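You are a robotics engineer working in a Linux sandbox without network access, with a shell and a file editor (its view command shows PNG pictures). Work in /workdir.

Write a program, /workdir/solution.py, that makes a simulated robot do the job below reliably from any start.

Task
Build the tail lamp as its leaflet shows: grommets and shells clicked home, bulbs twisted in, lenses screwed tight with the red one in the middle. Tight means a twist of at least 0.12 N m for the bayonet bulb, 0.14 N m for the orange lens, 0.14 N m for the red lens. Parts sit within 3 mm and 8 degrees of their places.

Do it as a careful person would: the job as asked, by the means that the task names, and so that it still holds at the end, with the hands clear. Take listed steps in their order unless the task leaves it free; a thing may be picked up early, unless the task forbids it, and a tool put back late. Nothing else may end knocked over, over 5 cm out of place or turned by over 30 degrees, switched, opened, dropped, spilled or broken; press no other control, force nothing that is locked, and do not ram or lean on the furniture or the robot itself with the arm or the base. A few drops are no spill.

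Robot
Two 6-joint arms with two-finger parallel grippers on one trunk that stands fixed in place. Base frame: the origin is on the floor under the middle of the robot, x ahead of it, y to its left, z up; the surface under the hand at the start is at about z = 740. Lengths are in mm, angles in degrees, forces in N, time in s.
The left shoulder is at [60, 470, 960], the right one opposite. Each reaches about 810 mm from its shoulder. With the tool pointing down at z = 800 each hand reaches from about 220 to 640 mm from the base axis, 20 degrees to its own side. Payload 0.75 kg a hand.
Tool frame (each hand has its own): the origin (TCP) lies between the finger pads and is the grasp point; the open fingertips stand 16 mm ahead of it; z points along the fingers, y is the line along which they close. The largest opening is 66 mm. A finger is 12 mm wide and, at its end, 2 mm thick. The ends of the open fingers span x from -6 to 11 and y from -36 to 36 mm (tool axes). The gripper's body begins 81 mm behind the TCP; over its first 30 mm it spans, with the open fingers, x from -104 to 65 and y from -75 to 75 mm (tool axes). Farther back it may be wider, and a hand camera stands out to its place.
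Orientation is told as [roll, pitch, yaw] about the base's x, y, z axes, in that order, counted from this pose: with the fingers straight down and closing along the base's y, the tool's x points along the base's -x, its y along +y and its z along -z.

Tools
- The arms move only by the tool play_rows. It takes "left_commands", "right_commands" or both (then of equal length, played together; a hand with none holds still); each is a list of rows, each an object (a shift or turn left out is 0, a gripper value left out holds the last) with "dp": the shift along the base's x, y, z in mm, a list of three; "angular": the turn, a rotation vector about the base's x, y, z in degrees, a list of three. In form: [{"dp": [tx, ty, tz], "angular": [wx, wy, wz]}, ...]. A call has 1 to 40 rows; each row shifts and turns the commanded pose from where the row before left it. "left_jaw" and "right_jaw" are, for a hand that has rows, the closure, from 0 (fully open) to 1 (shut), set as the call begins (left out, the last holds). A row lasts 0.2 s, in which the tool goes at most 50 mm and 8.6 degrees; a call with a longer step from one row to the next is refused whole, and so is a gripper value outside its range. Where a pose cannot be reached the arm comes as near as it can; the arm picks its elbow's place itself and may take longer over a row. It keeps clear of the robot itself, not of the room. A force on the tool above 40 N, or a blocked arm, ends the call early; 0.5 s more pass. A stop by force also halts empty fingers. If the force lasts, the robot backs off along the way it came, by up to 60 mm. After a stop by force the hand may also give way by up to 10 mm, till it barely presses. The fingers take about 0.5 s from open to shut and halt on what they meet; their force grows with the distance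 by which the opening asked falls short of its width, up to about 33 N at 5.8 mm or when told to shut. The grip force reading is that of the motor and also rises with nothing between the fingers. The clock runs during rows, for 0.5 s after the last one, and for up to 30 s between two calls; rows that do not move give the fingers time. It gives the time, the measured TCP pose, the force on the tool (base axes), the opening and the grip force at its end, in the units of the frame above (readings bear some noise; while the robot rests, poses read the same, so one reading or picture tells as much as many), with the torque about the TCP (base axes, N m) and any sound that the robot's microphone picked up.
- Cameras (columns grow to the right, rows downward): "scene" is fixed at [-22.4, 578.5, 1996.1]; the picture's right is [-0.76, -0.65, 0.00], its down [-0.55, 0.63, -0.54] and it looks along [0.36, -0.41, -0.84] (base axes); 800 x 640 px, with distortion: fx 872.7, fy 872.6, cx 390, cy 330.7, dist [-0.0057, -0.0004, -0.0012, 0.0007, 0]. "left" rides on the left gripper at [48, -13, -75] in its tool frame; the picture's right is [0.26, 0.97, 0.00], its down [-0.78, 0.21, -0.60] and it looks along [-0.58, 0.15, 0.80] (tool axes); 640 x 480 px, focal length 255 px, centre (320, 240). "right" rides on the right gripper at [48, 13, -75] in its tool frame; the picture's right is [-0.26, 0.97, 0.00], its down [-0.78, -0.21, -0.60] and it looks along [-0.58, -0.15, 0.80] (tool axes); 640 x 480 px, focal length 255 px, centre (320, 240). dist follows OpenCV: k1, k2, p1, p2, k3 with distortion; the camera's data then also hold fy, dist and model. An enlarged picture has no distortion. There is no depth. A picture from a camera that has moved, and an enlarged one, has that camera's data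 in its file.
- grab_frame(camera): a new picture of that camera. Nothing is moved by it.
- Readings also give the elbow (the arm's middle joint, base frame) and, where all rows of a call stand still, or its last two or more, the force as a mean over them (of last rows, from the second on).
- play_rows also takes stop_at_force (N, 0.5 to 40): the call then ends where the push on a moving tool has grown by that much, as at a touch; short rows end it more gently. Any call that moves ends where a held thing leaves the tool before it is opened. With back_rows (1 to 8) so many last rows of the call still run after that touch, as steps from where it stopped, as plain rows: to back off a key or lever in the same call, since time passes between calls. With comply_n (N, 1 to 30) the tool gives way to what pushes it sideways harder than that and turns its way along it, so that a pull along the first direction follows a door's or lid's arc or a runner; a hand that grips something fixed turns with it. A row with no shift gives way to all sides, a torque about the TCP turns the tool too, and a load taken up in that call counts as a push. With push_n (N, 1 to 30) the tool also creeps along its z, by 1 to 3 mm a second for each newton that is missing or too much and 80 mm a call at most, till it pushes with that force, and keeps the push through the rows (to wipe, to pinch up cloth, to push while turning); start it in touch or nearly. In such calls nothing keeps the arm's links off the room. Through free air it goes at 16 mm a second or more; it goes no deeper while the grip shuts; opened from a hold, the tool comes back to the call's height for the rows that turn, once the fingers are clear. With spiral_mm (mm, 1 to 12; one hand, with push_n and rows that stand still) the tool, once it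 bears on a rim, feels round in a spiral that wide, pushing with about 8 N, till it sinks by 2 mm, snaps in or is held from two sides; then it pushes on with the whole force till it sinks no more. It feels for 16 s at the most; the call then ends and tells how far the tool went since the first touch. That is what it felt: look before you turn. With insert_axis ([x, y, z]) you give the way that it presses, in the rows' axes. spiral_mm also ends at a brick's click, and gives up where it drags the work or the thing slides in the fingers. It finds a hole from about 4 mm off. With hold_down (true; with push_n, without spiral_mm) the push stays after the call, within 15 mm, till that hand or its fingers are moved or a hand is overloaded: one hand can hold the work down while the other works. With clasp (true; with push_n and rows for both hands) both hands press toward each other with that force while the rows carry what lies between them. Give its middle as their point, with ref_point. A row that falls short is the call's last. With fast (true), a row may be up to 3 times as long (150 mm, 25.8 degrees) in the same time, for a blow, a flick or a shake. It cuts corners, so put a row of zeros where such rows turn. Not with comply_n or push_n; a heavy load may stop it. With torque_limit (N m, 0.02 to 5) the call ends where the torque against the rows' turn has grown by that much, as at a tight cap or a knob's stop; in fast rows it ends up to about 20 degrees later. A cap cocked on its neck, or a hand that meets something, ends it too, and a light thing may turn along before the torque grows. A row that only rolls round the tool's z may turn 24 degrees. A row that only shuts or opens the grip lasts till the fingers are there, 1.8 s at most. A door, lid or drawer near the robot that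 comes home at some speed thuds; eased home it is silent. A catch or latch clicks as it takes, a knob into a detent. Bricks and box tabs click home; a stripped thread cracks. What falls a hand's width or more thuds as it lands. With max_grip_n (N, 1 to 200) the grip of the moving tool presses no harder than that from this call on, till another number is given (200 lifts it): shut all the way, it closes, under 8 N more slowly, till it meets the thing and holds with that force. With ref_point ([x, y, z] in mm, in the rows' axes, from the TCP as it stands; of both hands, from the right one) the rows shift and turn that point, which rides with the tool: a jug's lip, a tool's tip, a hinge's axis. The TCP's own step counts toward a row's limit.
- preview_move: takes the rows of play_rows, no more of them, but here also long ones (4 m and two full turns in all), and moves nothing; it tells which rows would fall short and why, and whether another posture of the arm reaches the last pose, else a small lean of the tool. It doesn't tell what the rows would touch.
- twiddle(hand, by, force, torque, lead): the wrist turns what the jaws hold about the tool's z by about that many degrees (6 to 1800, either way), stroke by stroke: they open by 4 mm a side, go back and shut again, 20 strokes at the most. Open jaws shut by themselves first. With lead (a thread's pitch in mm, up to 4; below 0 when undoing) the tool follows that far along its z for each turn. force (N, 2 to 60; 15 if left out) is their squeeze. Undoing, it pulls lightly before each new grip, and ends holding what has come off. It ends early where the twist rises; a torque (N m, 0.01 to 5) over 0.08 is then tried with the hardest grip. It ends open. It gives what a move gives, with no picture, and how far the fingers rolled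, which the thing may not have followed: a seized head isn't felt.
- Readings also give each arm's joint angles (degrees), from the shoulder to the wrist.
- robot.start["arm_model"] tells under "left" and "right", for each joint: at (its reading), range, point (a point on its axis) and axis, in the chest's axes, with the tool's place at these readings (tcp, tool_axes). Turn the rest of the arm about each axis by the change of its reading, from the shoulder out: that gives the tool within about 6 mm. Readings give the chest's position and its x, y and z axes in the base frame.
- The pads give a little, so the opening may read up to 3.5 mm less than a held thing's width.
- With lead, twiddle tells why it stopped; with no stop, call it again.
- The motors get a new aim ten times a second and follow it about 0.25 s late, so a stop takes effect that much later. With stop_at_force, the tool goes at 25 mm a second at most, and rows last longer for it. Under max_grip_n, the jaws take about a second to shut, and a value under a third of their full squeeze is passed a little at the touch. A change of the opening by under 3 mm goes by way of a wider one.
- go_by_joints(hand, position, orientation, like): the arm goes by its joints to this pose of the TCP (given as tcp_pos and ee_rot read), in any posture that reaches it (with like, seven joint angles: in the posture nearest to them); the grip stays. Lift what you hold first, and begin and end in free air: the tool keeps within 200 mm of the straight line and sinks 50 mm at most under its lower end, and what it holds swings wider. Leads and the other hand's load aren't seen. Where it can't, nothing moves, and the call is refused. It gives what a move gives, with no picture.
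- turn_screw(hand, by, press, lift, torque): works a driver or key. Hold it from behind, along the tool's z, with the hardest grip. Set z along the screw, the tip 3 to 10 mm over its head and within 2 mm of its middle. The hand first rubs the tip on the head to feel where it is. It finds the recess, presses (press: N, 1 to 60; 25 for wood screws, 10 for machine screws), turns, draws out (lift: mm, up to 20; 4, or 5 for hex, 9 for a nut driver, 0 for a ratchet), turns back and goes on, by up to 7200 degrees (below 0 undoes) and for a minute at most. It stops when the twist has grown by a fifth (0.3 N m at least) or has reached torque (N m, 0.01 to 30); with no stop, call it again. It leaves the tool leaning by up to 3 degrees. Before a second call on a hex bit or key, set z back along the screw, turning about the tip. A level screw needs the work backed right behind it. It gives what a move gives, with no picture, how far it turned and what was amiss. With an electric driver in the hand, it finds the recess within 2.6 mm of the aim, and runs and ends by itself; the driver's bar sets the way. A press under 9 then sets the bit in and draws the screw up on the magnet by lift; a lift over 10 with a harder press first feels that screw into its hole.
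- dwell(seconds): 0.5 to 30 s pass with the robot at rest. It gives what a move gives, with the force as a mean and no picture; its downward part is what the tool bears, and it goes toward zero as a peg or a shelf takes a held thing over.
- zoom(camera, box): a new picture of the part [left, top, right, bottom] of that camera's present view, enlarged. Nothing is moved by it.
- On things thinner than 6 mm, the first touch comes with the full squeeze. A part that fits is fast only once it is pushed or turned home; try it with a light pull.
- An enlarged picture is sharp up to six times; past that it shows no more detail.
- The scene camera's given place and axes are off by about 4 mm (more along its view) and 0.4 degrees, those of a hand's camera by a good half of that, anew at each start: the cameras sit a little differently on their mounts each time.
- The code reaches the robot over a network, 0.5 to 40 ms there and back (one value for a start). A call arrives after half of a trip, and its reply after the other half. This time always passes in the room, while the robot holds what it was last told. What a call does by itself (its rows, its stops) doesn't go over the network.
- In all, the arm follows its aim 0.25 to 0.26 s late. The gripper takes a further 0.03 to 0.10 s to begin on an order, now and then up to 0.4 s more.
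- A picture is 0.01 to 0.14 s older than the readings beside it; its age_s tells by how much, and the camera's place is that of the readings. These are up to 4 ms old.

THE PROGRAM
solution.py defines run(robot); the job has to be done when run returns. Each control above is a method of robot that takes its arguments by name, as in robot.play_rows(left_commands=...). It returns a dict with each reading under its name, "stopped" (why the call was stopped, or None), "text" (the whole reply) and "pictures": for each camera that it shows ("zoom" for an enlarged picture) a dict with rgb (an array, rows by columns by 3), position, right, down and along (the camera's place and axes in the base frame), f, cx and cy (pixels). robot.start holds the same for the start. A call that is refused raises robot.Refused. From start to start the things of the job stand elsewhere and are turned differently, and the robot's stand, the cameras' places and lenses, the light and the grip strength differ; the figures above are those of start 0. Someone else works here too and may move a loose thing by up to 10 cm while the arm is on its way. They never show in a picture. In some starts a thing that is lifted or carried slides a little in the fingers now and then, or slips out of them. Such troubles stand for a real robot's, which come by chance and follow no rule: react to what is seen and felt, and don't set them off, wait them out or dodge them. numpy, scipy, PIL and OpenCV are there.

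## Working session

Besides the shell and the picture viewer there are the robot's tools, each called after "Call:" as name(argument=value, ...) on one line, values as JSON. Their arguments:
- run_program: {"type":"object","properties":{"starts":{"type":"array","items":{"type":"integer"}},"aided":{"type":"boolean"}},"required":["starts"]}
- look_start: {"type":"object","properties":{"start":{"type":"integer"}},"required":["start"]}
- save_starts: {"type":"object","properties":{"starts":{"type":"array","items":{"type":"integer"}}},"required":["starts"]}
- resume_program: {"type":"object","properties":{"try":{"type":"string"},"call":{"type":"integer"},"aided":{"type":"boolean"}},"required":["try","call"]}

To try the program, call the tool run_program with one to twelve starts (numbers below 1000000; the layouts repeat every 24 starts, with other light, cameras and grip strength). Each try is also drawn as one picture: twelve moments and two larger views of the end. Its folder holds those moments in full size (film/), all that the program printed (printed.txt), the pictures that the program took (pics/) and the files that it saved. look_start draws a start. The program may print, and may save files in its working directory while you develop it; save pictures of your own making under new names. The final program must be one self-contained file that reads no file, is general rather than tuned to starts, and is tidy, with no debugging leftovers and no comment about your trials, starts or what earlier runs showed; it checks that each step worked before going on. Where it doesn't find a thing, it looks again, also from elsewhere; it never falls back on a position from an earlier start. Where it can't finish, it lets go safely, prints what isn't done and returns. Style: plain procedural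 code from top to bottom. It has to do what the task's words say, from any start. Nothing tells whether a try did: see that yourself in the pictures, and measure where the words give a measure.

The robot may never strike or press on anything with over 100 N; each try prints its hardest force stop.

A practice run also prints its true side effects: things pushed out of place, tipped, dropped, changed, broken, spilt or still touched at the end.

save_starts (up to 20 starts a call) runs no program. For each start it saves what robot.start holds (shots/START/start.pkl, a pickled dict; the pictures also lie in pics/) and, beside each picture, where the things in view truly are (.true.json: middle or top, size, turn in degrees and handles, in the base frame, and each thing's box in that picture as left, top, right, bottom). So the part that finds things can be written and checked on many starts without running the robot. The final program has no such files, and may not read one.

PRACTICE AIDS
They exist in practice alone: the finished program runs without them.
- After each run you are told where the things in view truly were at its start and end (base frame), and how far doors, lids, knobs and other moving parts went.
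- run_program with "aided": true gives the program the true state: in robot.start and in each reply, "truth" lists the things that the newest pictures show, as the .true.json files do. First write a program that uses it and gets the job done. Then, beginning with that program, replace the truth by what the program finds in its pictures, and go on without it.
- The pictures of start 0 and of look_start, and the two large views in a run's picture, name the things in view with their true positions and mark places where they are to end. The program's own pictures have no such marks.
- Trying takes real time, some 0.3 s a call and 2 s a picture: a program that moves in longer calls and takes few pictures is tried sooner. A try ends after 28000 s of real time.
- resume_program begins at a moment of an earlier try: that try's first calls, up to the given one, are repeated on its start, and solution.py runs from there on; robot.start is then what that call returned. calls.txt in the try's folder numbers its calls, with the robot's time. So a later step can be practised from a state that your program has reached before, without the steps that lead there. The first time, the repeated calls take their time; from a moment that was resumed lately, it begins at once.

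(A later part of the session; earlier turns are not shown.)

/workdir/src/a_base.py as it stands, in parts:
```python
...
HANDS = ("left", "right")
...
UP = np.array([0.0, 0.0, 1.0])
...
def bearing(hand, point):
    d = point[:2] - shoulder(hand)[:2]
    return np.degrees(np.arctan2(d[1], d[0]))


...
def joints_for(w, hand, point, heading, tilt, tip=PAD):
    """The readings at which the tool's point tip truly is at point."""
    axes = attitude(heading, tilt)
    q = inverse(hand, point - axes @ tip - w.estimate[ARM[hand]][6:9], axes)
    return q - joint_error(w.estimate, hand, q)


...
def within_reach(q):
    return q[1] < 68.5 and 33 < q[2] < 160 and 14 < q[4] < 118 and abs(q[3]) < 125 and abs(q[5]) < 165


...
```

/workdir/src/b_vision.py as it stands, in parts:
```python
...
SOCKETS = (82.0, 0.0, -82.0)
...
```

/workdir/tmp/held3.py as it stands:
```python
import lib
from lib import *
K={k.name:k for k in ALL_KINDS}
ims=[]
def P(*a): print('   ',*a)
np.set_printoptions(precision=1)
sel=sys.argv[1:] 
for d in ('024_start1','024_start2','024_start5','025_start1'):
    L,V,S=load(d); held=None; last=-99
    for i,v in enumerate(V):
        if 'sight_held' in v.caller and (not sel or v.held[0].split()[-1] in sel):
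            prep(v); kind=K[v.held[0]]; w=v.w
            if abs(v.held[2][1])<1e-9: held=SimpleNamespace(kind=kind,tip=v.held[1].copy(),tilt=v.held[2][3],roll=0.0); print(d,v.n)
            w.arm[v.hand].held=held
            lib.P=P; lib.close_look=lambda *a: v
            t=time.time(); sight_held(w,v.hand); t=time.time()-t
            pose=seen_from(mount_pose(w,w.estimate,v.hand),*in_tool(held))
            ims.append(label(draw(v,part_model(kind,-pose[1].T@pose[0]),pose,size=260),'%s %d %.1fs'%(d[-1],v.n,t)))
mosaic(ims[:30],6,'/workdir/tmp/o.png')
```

```bash
cd /workdir/tmp && sed -i 's/size=260/size=300/; s/ims\[:30\],6/ims[:15]+ims[-10:],5/' held3.py && python3 held3.py spring >/dev/null; sed -n '/STEP 2 /,/STEP 3 /p' ../runs/024_start5/notes.txt | cut -c1-120 | awk 'NR<48'
```

```text
[191 266s] ==== STEP 2 fit_part spring -82.0
[193 270s] locate spring left tilt 29 [453.2 232.  748.2] [ 0.3 -0.7  0.2] merit 1.61 TRUE [453.0, 237.0, 755.0] tilt 0
[198 276s] at part True [-0.   0.6  0.1] 1.9
[199 278s] shut 16.2 [ 1.2 -0.2  0.3] -0.8
[202 284s] plate 0.97 [ 0.  -0.2  0. ] tilt 29.0 q [50.6 60.1 42.5 -0.2 47.9  0.6]
[203 284s] held spring [ 3.6  0.3 11.5 23.   0.1] change [-1.2  0.3 -0.2 -6.   0.1] merit 1.29
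[208 289s] held spring [ 2.9  0.1 12.4 21.5  0.3] change [-0.7 -0.2  0.9 -1.5  0.2] merit 1.15
[218 296s] held spring [ 1.3  0.4 15.  19.8 -0. ] change [-1.6  0.3  2.6 -1.7 -0.3] merit 1.14
[224 302s] held spring [ 0.2  0.5 16.1 18.1 -0.1] change [-1.2  0.1  1.1 -1.7 -0.1] merit 1.29
[230 306s]   sink [ 0.4 -0.6  2.4] -1.1 15.6
[231 307s]   sink [ 0.4 -0.6  2.4] -0.8 15.6
[232 308s]   sink [ 0.4 -0.7  2.5] 0.1 15.6
[233 309s]   sink [ 0.4 -0.7  2.4] 1.0 15.6
[234 310s]   sink [ 0.6 -0.9  2.2] 7.0 15.6
[244 318s] held spring [ 0.   0.4 15.8 18.5 -0.2] change [-0.1 -0.  -0.3  0.4 -0.1] merit 1.40
[254 326s] held spring [ 0.   0.4 15.8 18.9 -0.4] change [ 0.  -0.   0.   0.4 -0.2] merit 1.28
[260 330s] held spring [ 0.   0.4 15.8 18.8 -0.4] change [-0.   0.   0.  -0.   0.1] merit 1.30
[260 330s]   sink [ 0.4 -0.4  7.5] 2.7 15.6
[261 331s]   sink [ 0.4 -0.4  7. ] 1.7 15.6
[262 332s]   sink [ 0.5 -0.5  5.6] 3.2 15.6
[263 333s]   sink [ 0.2 -0.7  2.7] 1.5 15.6
[264 334s]   sink [ 0.4 -0.9  2.5] 4.3 15.6
[265 335s]   sink [ 0.5 -0.9  2.5] 6.2 15.6
[274 342s] held spring [-0.2  0.4 16.2 18.6 -0.5] change [-0.2 -0.   0.4 -0.3 -0.1] merit 1.30
[284 350s] held spring [-0.3  0.4 16.4 18.5 -0.2] change [-0.1  0.   0.1 -0.1  0.2] merit 1.26
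[291 355s] held spring [-0.1  0.5 15.9 19.3 -0.4] change [ 0.2  0.  -0.5  0.8 -0.2] merit 1.31
[291 355s]   sink [-0.1  0.1  8.1] 2.0 15.6
[292 356s]   sink [-0.1 -0.2  7.4] 1.5 15.6
[293 357s]   sink [-0.2  0.   5.9] 3.2 15.6
[294 358s]   sink [-0.1 -0.   3.4] 2.4 15.6
[295 359s]   sink [ 0.1 -0.4  2.3] 4.7 15.6
[296 360s]   sink [ 0.8 -1.3  2.3] 8.7 15.6
[307 369s] held spring [-0.3  0.4 16.1 18.8 -0.3] change [-0.2 -0.   0.2 -0.5  0.1] merit 1.25
[319 378s] held spring [-0.4  0.4 15.7 19.6 -0.1] change [-0.1 -0.  -0.3  0.8  0.2] merit 1.33
[326 384s] held spring [-0.5  0.4 16.3 15.2  0.1] change [-0.2 -0.1  0.6 -4.4  0.2] merit 1.23
[331 388s]   sink [ 0.1 -0.7  5.2] 0.3 15.6
[332 389s]   sink [ 0.2 -0.7  5.2] 0.4 15.6
[333 390s]   sink [ 0.2 -0.8  5.3] 1.2 15.6
[334 391s]   sink [ 0.  -0.8  5.4] 1.3 15.6
[335 392s]   sink [ 0.4 -1.   3.6] 2.5 15.6
[336 392s]   sink [ 0.4 -0.9  3.3] 1.8 15.6
[337 394s]   sink [ 0.5 -1.   2.5] 4.3 15.6
[338 394s]   sink [ 0.5 -1.   2.2] 3.0 15.6
[339 395s]   sink [ 0.5 -1.1  2. ] 5.1 15.6
[340 396s]   sink [ 0.6 -1.   1.9] 4.9 15.6
[341 397s]   sink [ 0.4 -1.   2. ] 5.1 15.6
[342 398s]   sink [ 0.5 -0.9  1.8] 10.1 15.6
```

View /workdir/tmp/o.png

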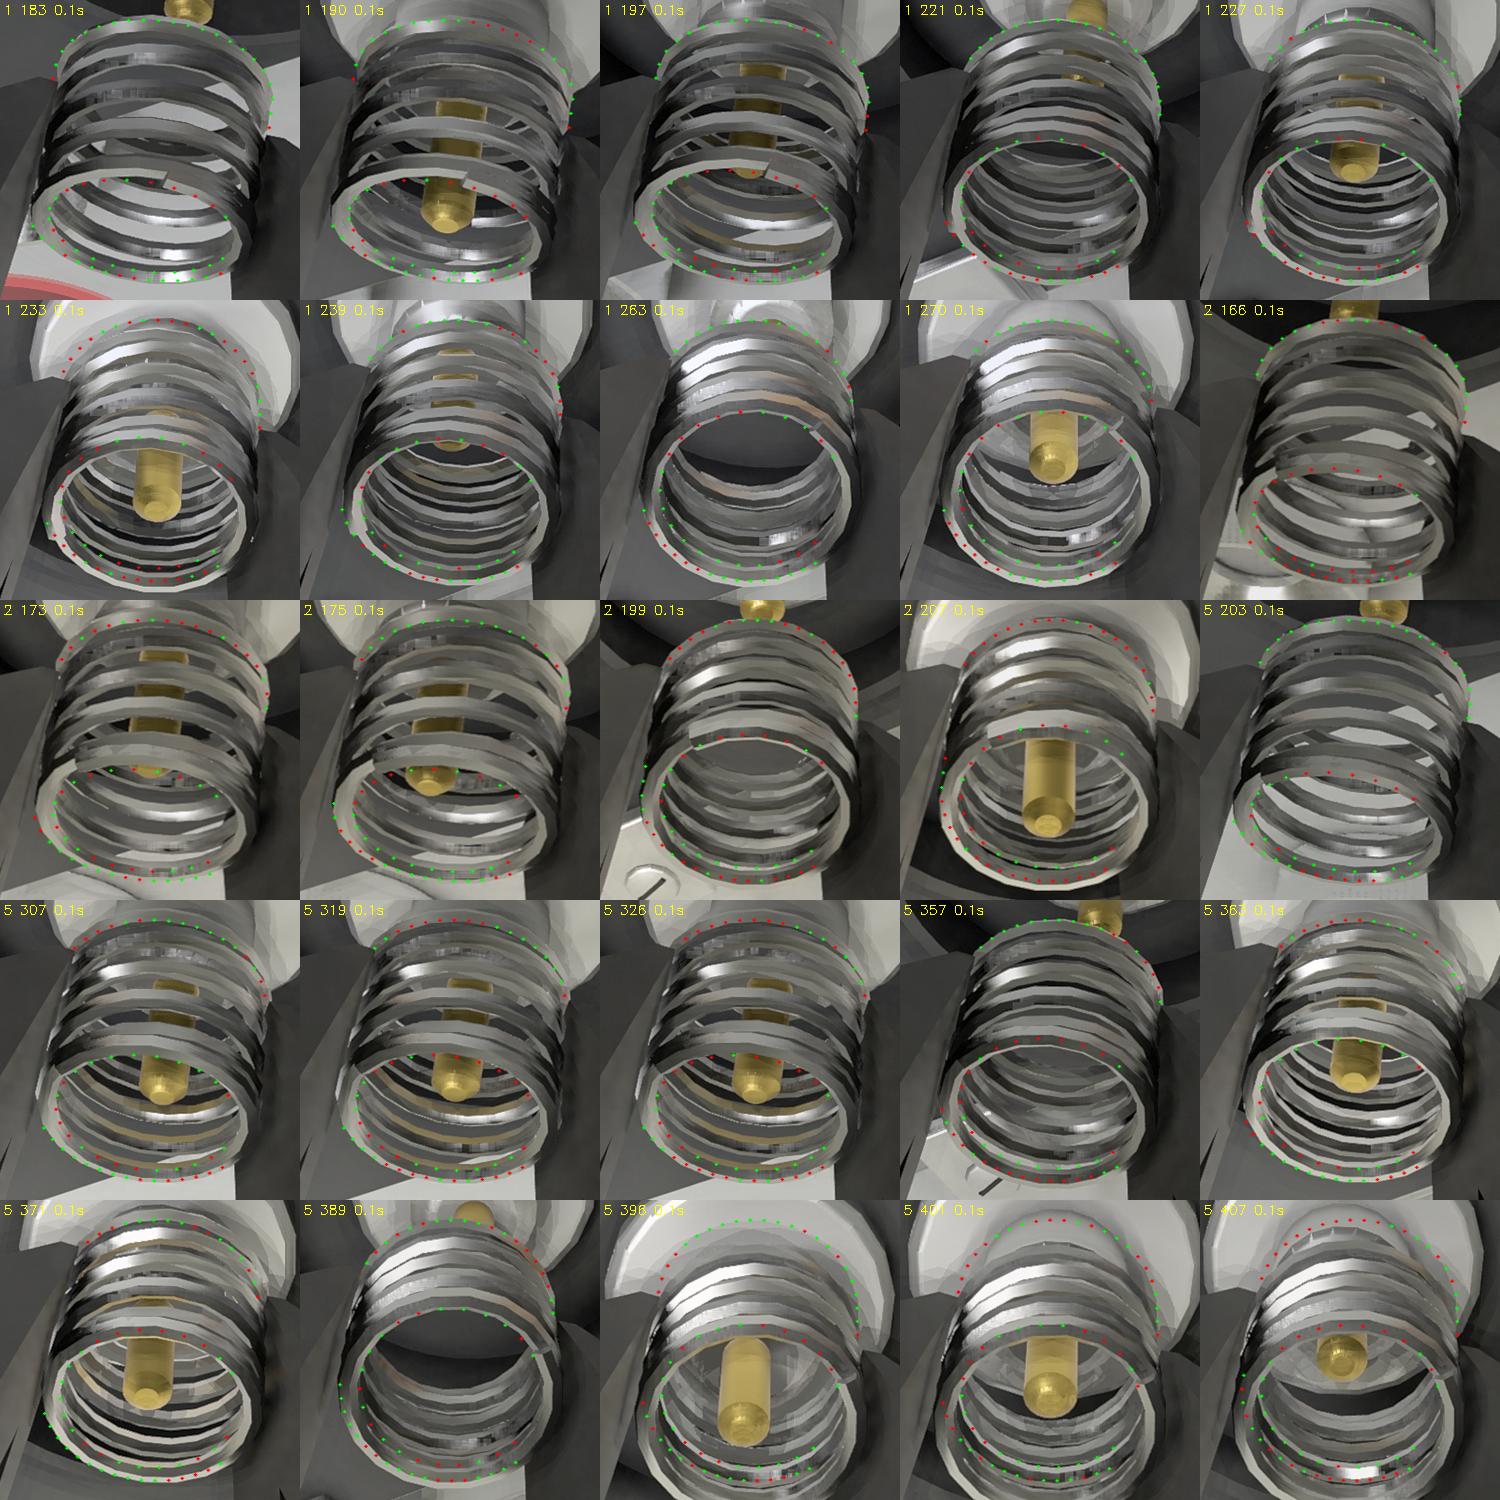

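```bash
cd /workdir && sed -n '/STEP 1 /,/STEP 2 /p' runs/024_start5/notes.txt | cut -c1-120 | tail -62; sed -n '/STEP 8 /,/STEP 9 /p' runs/024_start5/notes.txt | cut -c1-100 | tail -14;
```

```text
[75 122s] ==== STEP 1 fit_part grommet 136.0
[77 126s] locate grommet right tilt 2 [ 431.6 -193.5  749.2] [ 2.   2.7 -0.8] merit 1.87 
[84 133s] at part True [ 0.5 -0.7 -0.2] 1.9
[85 135s] shut 20.5 [1.3 0.4 0. ] -0.5
[88 141s] held grommet [ 4.1 -0.3 11.  -0.1  0.8] change [-0.3 -0.3 -1.  -2.1  0.8] merit 1.61
[93 145s] held grommet [ 4.1 -0.3 11.  -0.1  0.8] change [ 0.  0. -0. -0. -0.] merit 1.58
[93 145s]   sink [-0.5  0.4  5.9] 0.8 20.5
[94 146s]   sink [-0.7 -0.1  5. ] 0.8 20.5
[95 147s]   sink [-0.7 -0.4  3.6] 1.5 20.5
[96 148s]   sink [0.4 1.  3.2] 6.2 20.5
[101 162s] locate grommet left tilt 2 [370.   29.6 739.9] [-0.  -0.4 -0.1] merit 1.82 
[108 170s] at part True [-0.7 -0.   0.5] 1.1
[109 172s] shut 0.4 [0.4 1.9 0.4] -0.8
[113 177s] locate grommet left tilt 2 [364.4  31.  740. ] [-5.6  1.4  0. ] merit 0.00 
[122 202s] locate grommet left tilt 2 [392.1 123.7 744. ] [ 1.7  5.5 -6. ] merit 1.39 
[126 208s] at part True [-0.2  0.2  0.7] 1.3
[127 209s] shut 20.6 [-0.3  0.5  0.1] -0.1
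[130 214s] plate 0.96 [-0.1  0.1 -0.3] tilt 2.0 q [35.2 44.6 69.8 -0.2 62.9  0.6]
[131 214s] held grommet [ 0.4  0.4 12.8  0.9 -0.4] change [-2.7  0.4  0.6 -1.1 -0.4] merit 1.46
[137 219s] held grommet [ 2.3 -0.  10.2  5.7  0. ] change [ 1.9 -0.4 -2.6  4.8  0.4] merit 1.28
[143 224s] held grommet [ 1.4  0.1 11.6  4.3  0.7] change [-0.9  0.1  1.4 -1.4  0.7] merit 1.35
[149 229s] held grommet [ 0.5  0.3 12.9  3.1  0.5] change [-0.9  0.2  1.4 -1.2 -0.2] merit 1.25
[154 233s]   sink [-0.2  0.2  3.1] 1.8 20.6
[155 234s]   sink [-0.1  0.2  3. ] 3.6 20.6
[156 235s]   sink [ 0.1 -0.   2.7] 6.6 20.6
[162 240s] held grommet [ 1.2  0.1 11.8  4.   0.9] change [ 0.7 -0.2 -1.1  0.9  0.4] merit 1.29
[168 244s] held grommet [ 0.6  0.2 12.7  3.1  0.7] change [-0.6  0.1  0.9 -0.9 -0.2] merit 1.21
[173 248s] held grommet [ 1.3  0.1 11.7  4.1  0.9] change [ 0.7 -0.1 -1.   0.9  0.2] merit 1.31
[178 252s]   sink [-0.2  0.3  5.6] 0.8 20.6
[179 253s]   sink [-0.7  0.2  4.1] 1.6 20.6
[180 254s]   sink [-0.4 -0.3  3.3] 3.9 20.6
[181 255s]   sink [-0.3 -0.3 -0.5] 1.8 20.6
[184 258s] seated? grommet [ 0.4 -0.2  0.7] merit 1.60 
[188 262s]   sink [0.2 0.6 4.1] 1.0 0.0
[189 263s]   sink [0.1 1.  2.3] 2.5 0.0
[190 264s] HEARD snap
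[190 264s]   sink [-0.   0.9  1.4] 6.9 0.0
[191 266s] ==== STEP 2 fit_part spring -82.0
[509 592s]   sink [-0.5  1.  21.8] 0.4 30.3
[510 593s]   sink [-0.5  0.5 20.4] 1.7 30.3
[511 594s]   sink [-0.4  0.6 14.1] 1.2 30.3
[512 595s]   sink [-0.3  0.3 11.9] 0.8 30.3
[513 596s]   sink [ 0.1 -0.  10. ] 0.8 30.3
[514 597s]   sink [ 0.6 -0.9  9.2] 1.9 30.3
[515 598s]   sink [ 1.  -0.9  7.9] 1.0 30.3
[516 599s]   sink [ 0.8 -0.9  6.2] 1.2 30.3
[517 600s]   sink [-0.2  0.2  0.5] 1.3 30.3
[518 601s]   push [ -0.7 -82.1   1.9] 3.1
[519 602s] HEARD snap
[519 602s]   push [ -0.6 -82.3   1.1] 5.5
[522 605s] seated? shell [-0.1  0.2  1.1] merit 1.68 TRUE [495.0, -57.0, 786.0] tilt 0
[522 605s] ==== STEP 9 fit_part shell 0.0
```

```bash
cd /workdir && cat > tmp/tw.py <<'E'
from lib import *
w=SimpleNamespace(estimate=np.r_[np.zeros(32),495,25,766,0])
for dx,dy in ((0,0),(6,-6)):
  for y in SOCKETS:
    p=np.array([495+dx,25+y+dy,816.]); out=[]
    for span in (150,120,100,80,60):
        r=None
        for tilt in range(0,45):
            for hand in HANDS:
                first=bearing(hand,p)+span/2
                if r is None and all(within_reach(joints_for(w,hand,p+4*UP,first-t,tilt)) for t in (0,span/2,span)): r=(span,hand[0],tilt)
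        out.append(r)
    print(y,out)
E
cd tmp; python3 tw.py; for d in 024_start1 024_start5; do sed -n '/STEP 11 /,/STEP 17 /p' ../runs/$d/notes.txt | grep "sink\|STEP\|HEARD" | sed 's/^\[[^]]*\] *//; s/sink//; s/  */ /g' | awk '/STEP/{printf "\n%s: ",$5} !/STEP/{printf "%s%s%s%s%s; ", $1" ",$2" ",$3" ",$4" ",""}' ; done
```

```text
82.0 [(150, 'l', 0), (120, 'l', 0), (100, 'l', 0), (80, 'l', 0), (60, 'l', 0)]
0.0 [None, (120, 'l', 20), (100, 'l', 15), (80, 'l', 13), (60, 'l', 11)]
-82.0 [(150, 'r', 12), (120, 'r', 7), (100, 'r', 5), (80, 'r', 5), (60, 'r', 4)]
82.0 [(150, 'l', 0), (120, 'l', 0), (100, 'l', 0), (80, 'l', 0), (60, 'l', 0)]
0.0 [None, (120, 'l', 25), (100, 'l', 19), (80, 'l', 16), (60, 'l', 14)]
-82.0 [(150, 'r', 12), (120, 'r', 7), (100, 'r', 6), (80, 'r', 5), (60, 'r', 4)]

reflector: [-0.6 -0.1 8.1] 0.2 ; [-0.1 0.2 8.8] 1.3 ; [0.7 1.4 9.6] 1.8 ; [0.7 1.3 8.1] 0.8 ; [-0.2 -0.5 3.5] 1.2 ; [ 0.2 -0.7 0.2] ; 
reflector: [ 0.3 -0.5 8.1] ; [ 0.6 -0. 8.1] ; [0.8 0.3 6.2] 1.1 ; [-0.2 -0.4 3.7] 3.0 ; [ 0.1 -0.3 0.6] ; 
reflector: [-0.2 0.1 7.9] 0.1 ; [0.7 1.2 7.9] 1.4 ; [0.1 0.6 6.4] 2.2 ; [0.4 0.5 6.2] 4.2 ; [1.2 0.8 5.5] 4.7 ; HEARD pop   ; [ 0.1 -0.6 -0.7] ; [-0.1 -0.1 2.1] 0.7 ; [0.3 0.3 2.1] 1.0 ; [1.6 1.3 1.9] 1.7 ; HEARD snap   ; [1. 0.6 2.2] 2.2 ; [1.1 0.7 2. ] ; 
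bulb: [ 0.5 0.1 11.9] ; [ 1.1 1.6 12.5] ; [0.3 0.7 9.8] 0.8 ; [0.6 1.1 9.9] 1.1 ; [0.1 0.7 7.8] 1.9 ; [-0.4 -1.1 1.5] 0.8 ; [ 0.2 -0.1 0.6] ; 
bulb: [-0.1 0.4 11.3] -0.2 ; [ 0.4 1.2 11.2] ; [-0. -0.5 6.7] 1.1 ; [ 0.1 -0.4 5.3] ; [ 0.5 -0.4 3.2] ; [1. 0.2 1.9] 1.3 ; [-0. -0.4 -2. ] ; 
bulb: [-0.2 0.1 11.2] 1.1 ; [-0.6 -0.3 10.3] 0.6 ; [-0.2 0. 9.2] 0.4 ; [0.2 0.1 6.4] 1.2 ; [0.5 0.1 4.3] 1.5 ; [-0. -0.4 1.5] -0.2 ; [ 0.3 -0.4 -0.1] ; 
bulb: 
reflector: [ 0. -0.3 7. ; [-0. -0.5 6.7] 0.9 ; [-0.3 -0.4 6.1] 1.8 ; [-0.2 -0.6 3.1] 1.9 ; [-0. -0.5 0.2] 1.2 ; 
reflector: [-0.5 0.1 8.2] 0.5 ; [-0.4 -0.2 5.5] 1.5 ; [0.5 0.8 5.7] 1.6 ; [0.5 0.6 3.3] 2.0 ; [-0.3 -0.2 -0.6] 0.6 ; 
reflector: [-0.3 -0.1 9.7] 0.3 ; [-0.2 -0.1 7.3] 1.3 ; [0.3 0.3 7.1] 1.9 ; [0.3 0.3 6.9] 5.4 ; [0.4 0.5 6.8] 9.2 ; [-0.3 -0.3 10.6] 1.9 ; [0.2 0.3 8.6] 1.2 ; [0. 0.4 6.5] 2.0 ; [-0.1 -0. 3.2] 0.3 ; [-0.2 0.3 1.6] 1.5 ; [-0.6 -0.5 -1.9] 0.5 ; 
bulb: [ 0.1 0.4 10.5] ; [0. 0.3 9. ] ; [ 1.3 -0.6 6.5] ; HEARD pop   ; [ 1.7 -0.1 5.3] ; [0.9 0.9 0.5] 1.9 ; [0.2 0.3 4.5] 0.4 ; [ 0.7 -0.3 3.8] ; [ 0.9 -0.8 3.1] ; [ 1. -1. 3.] ; 
```

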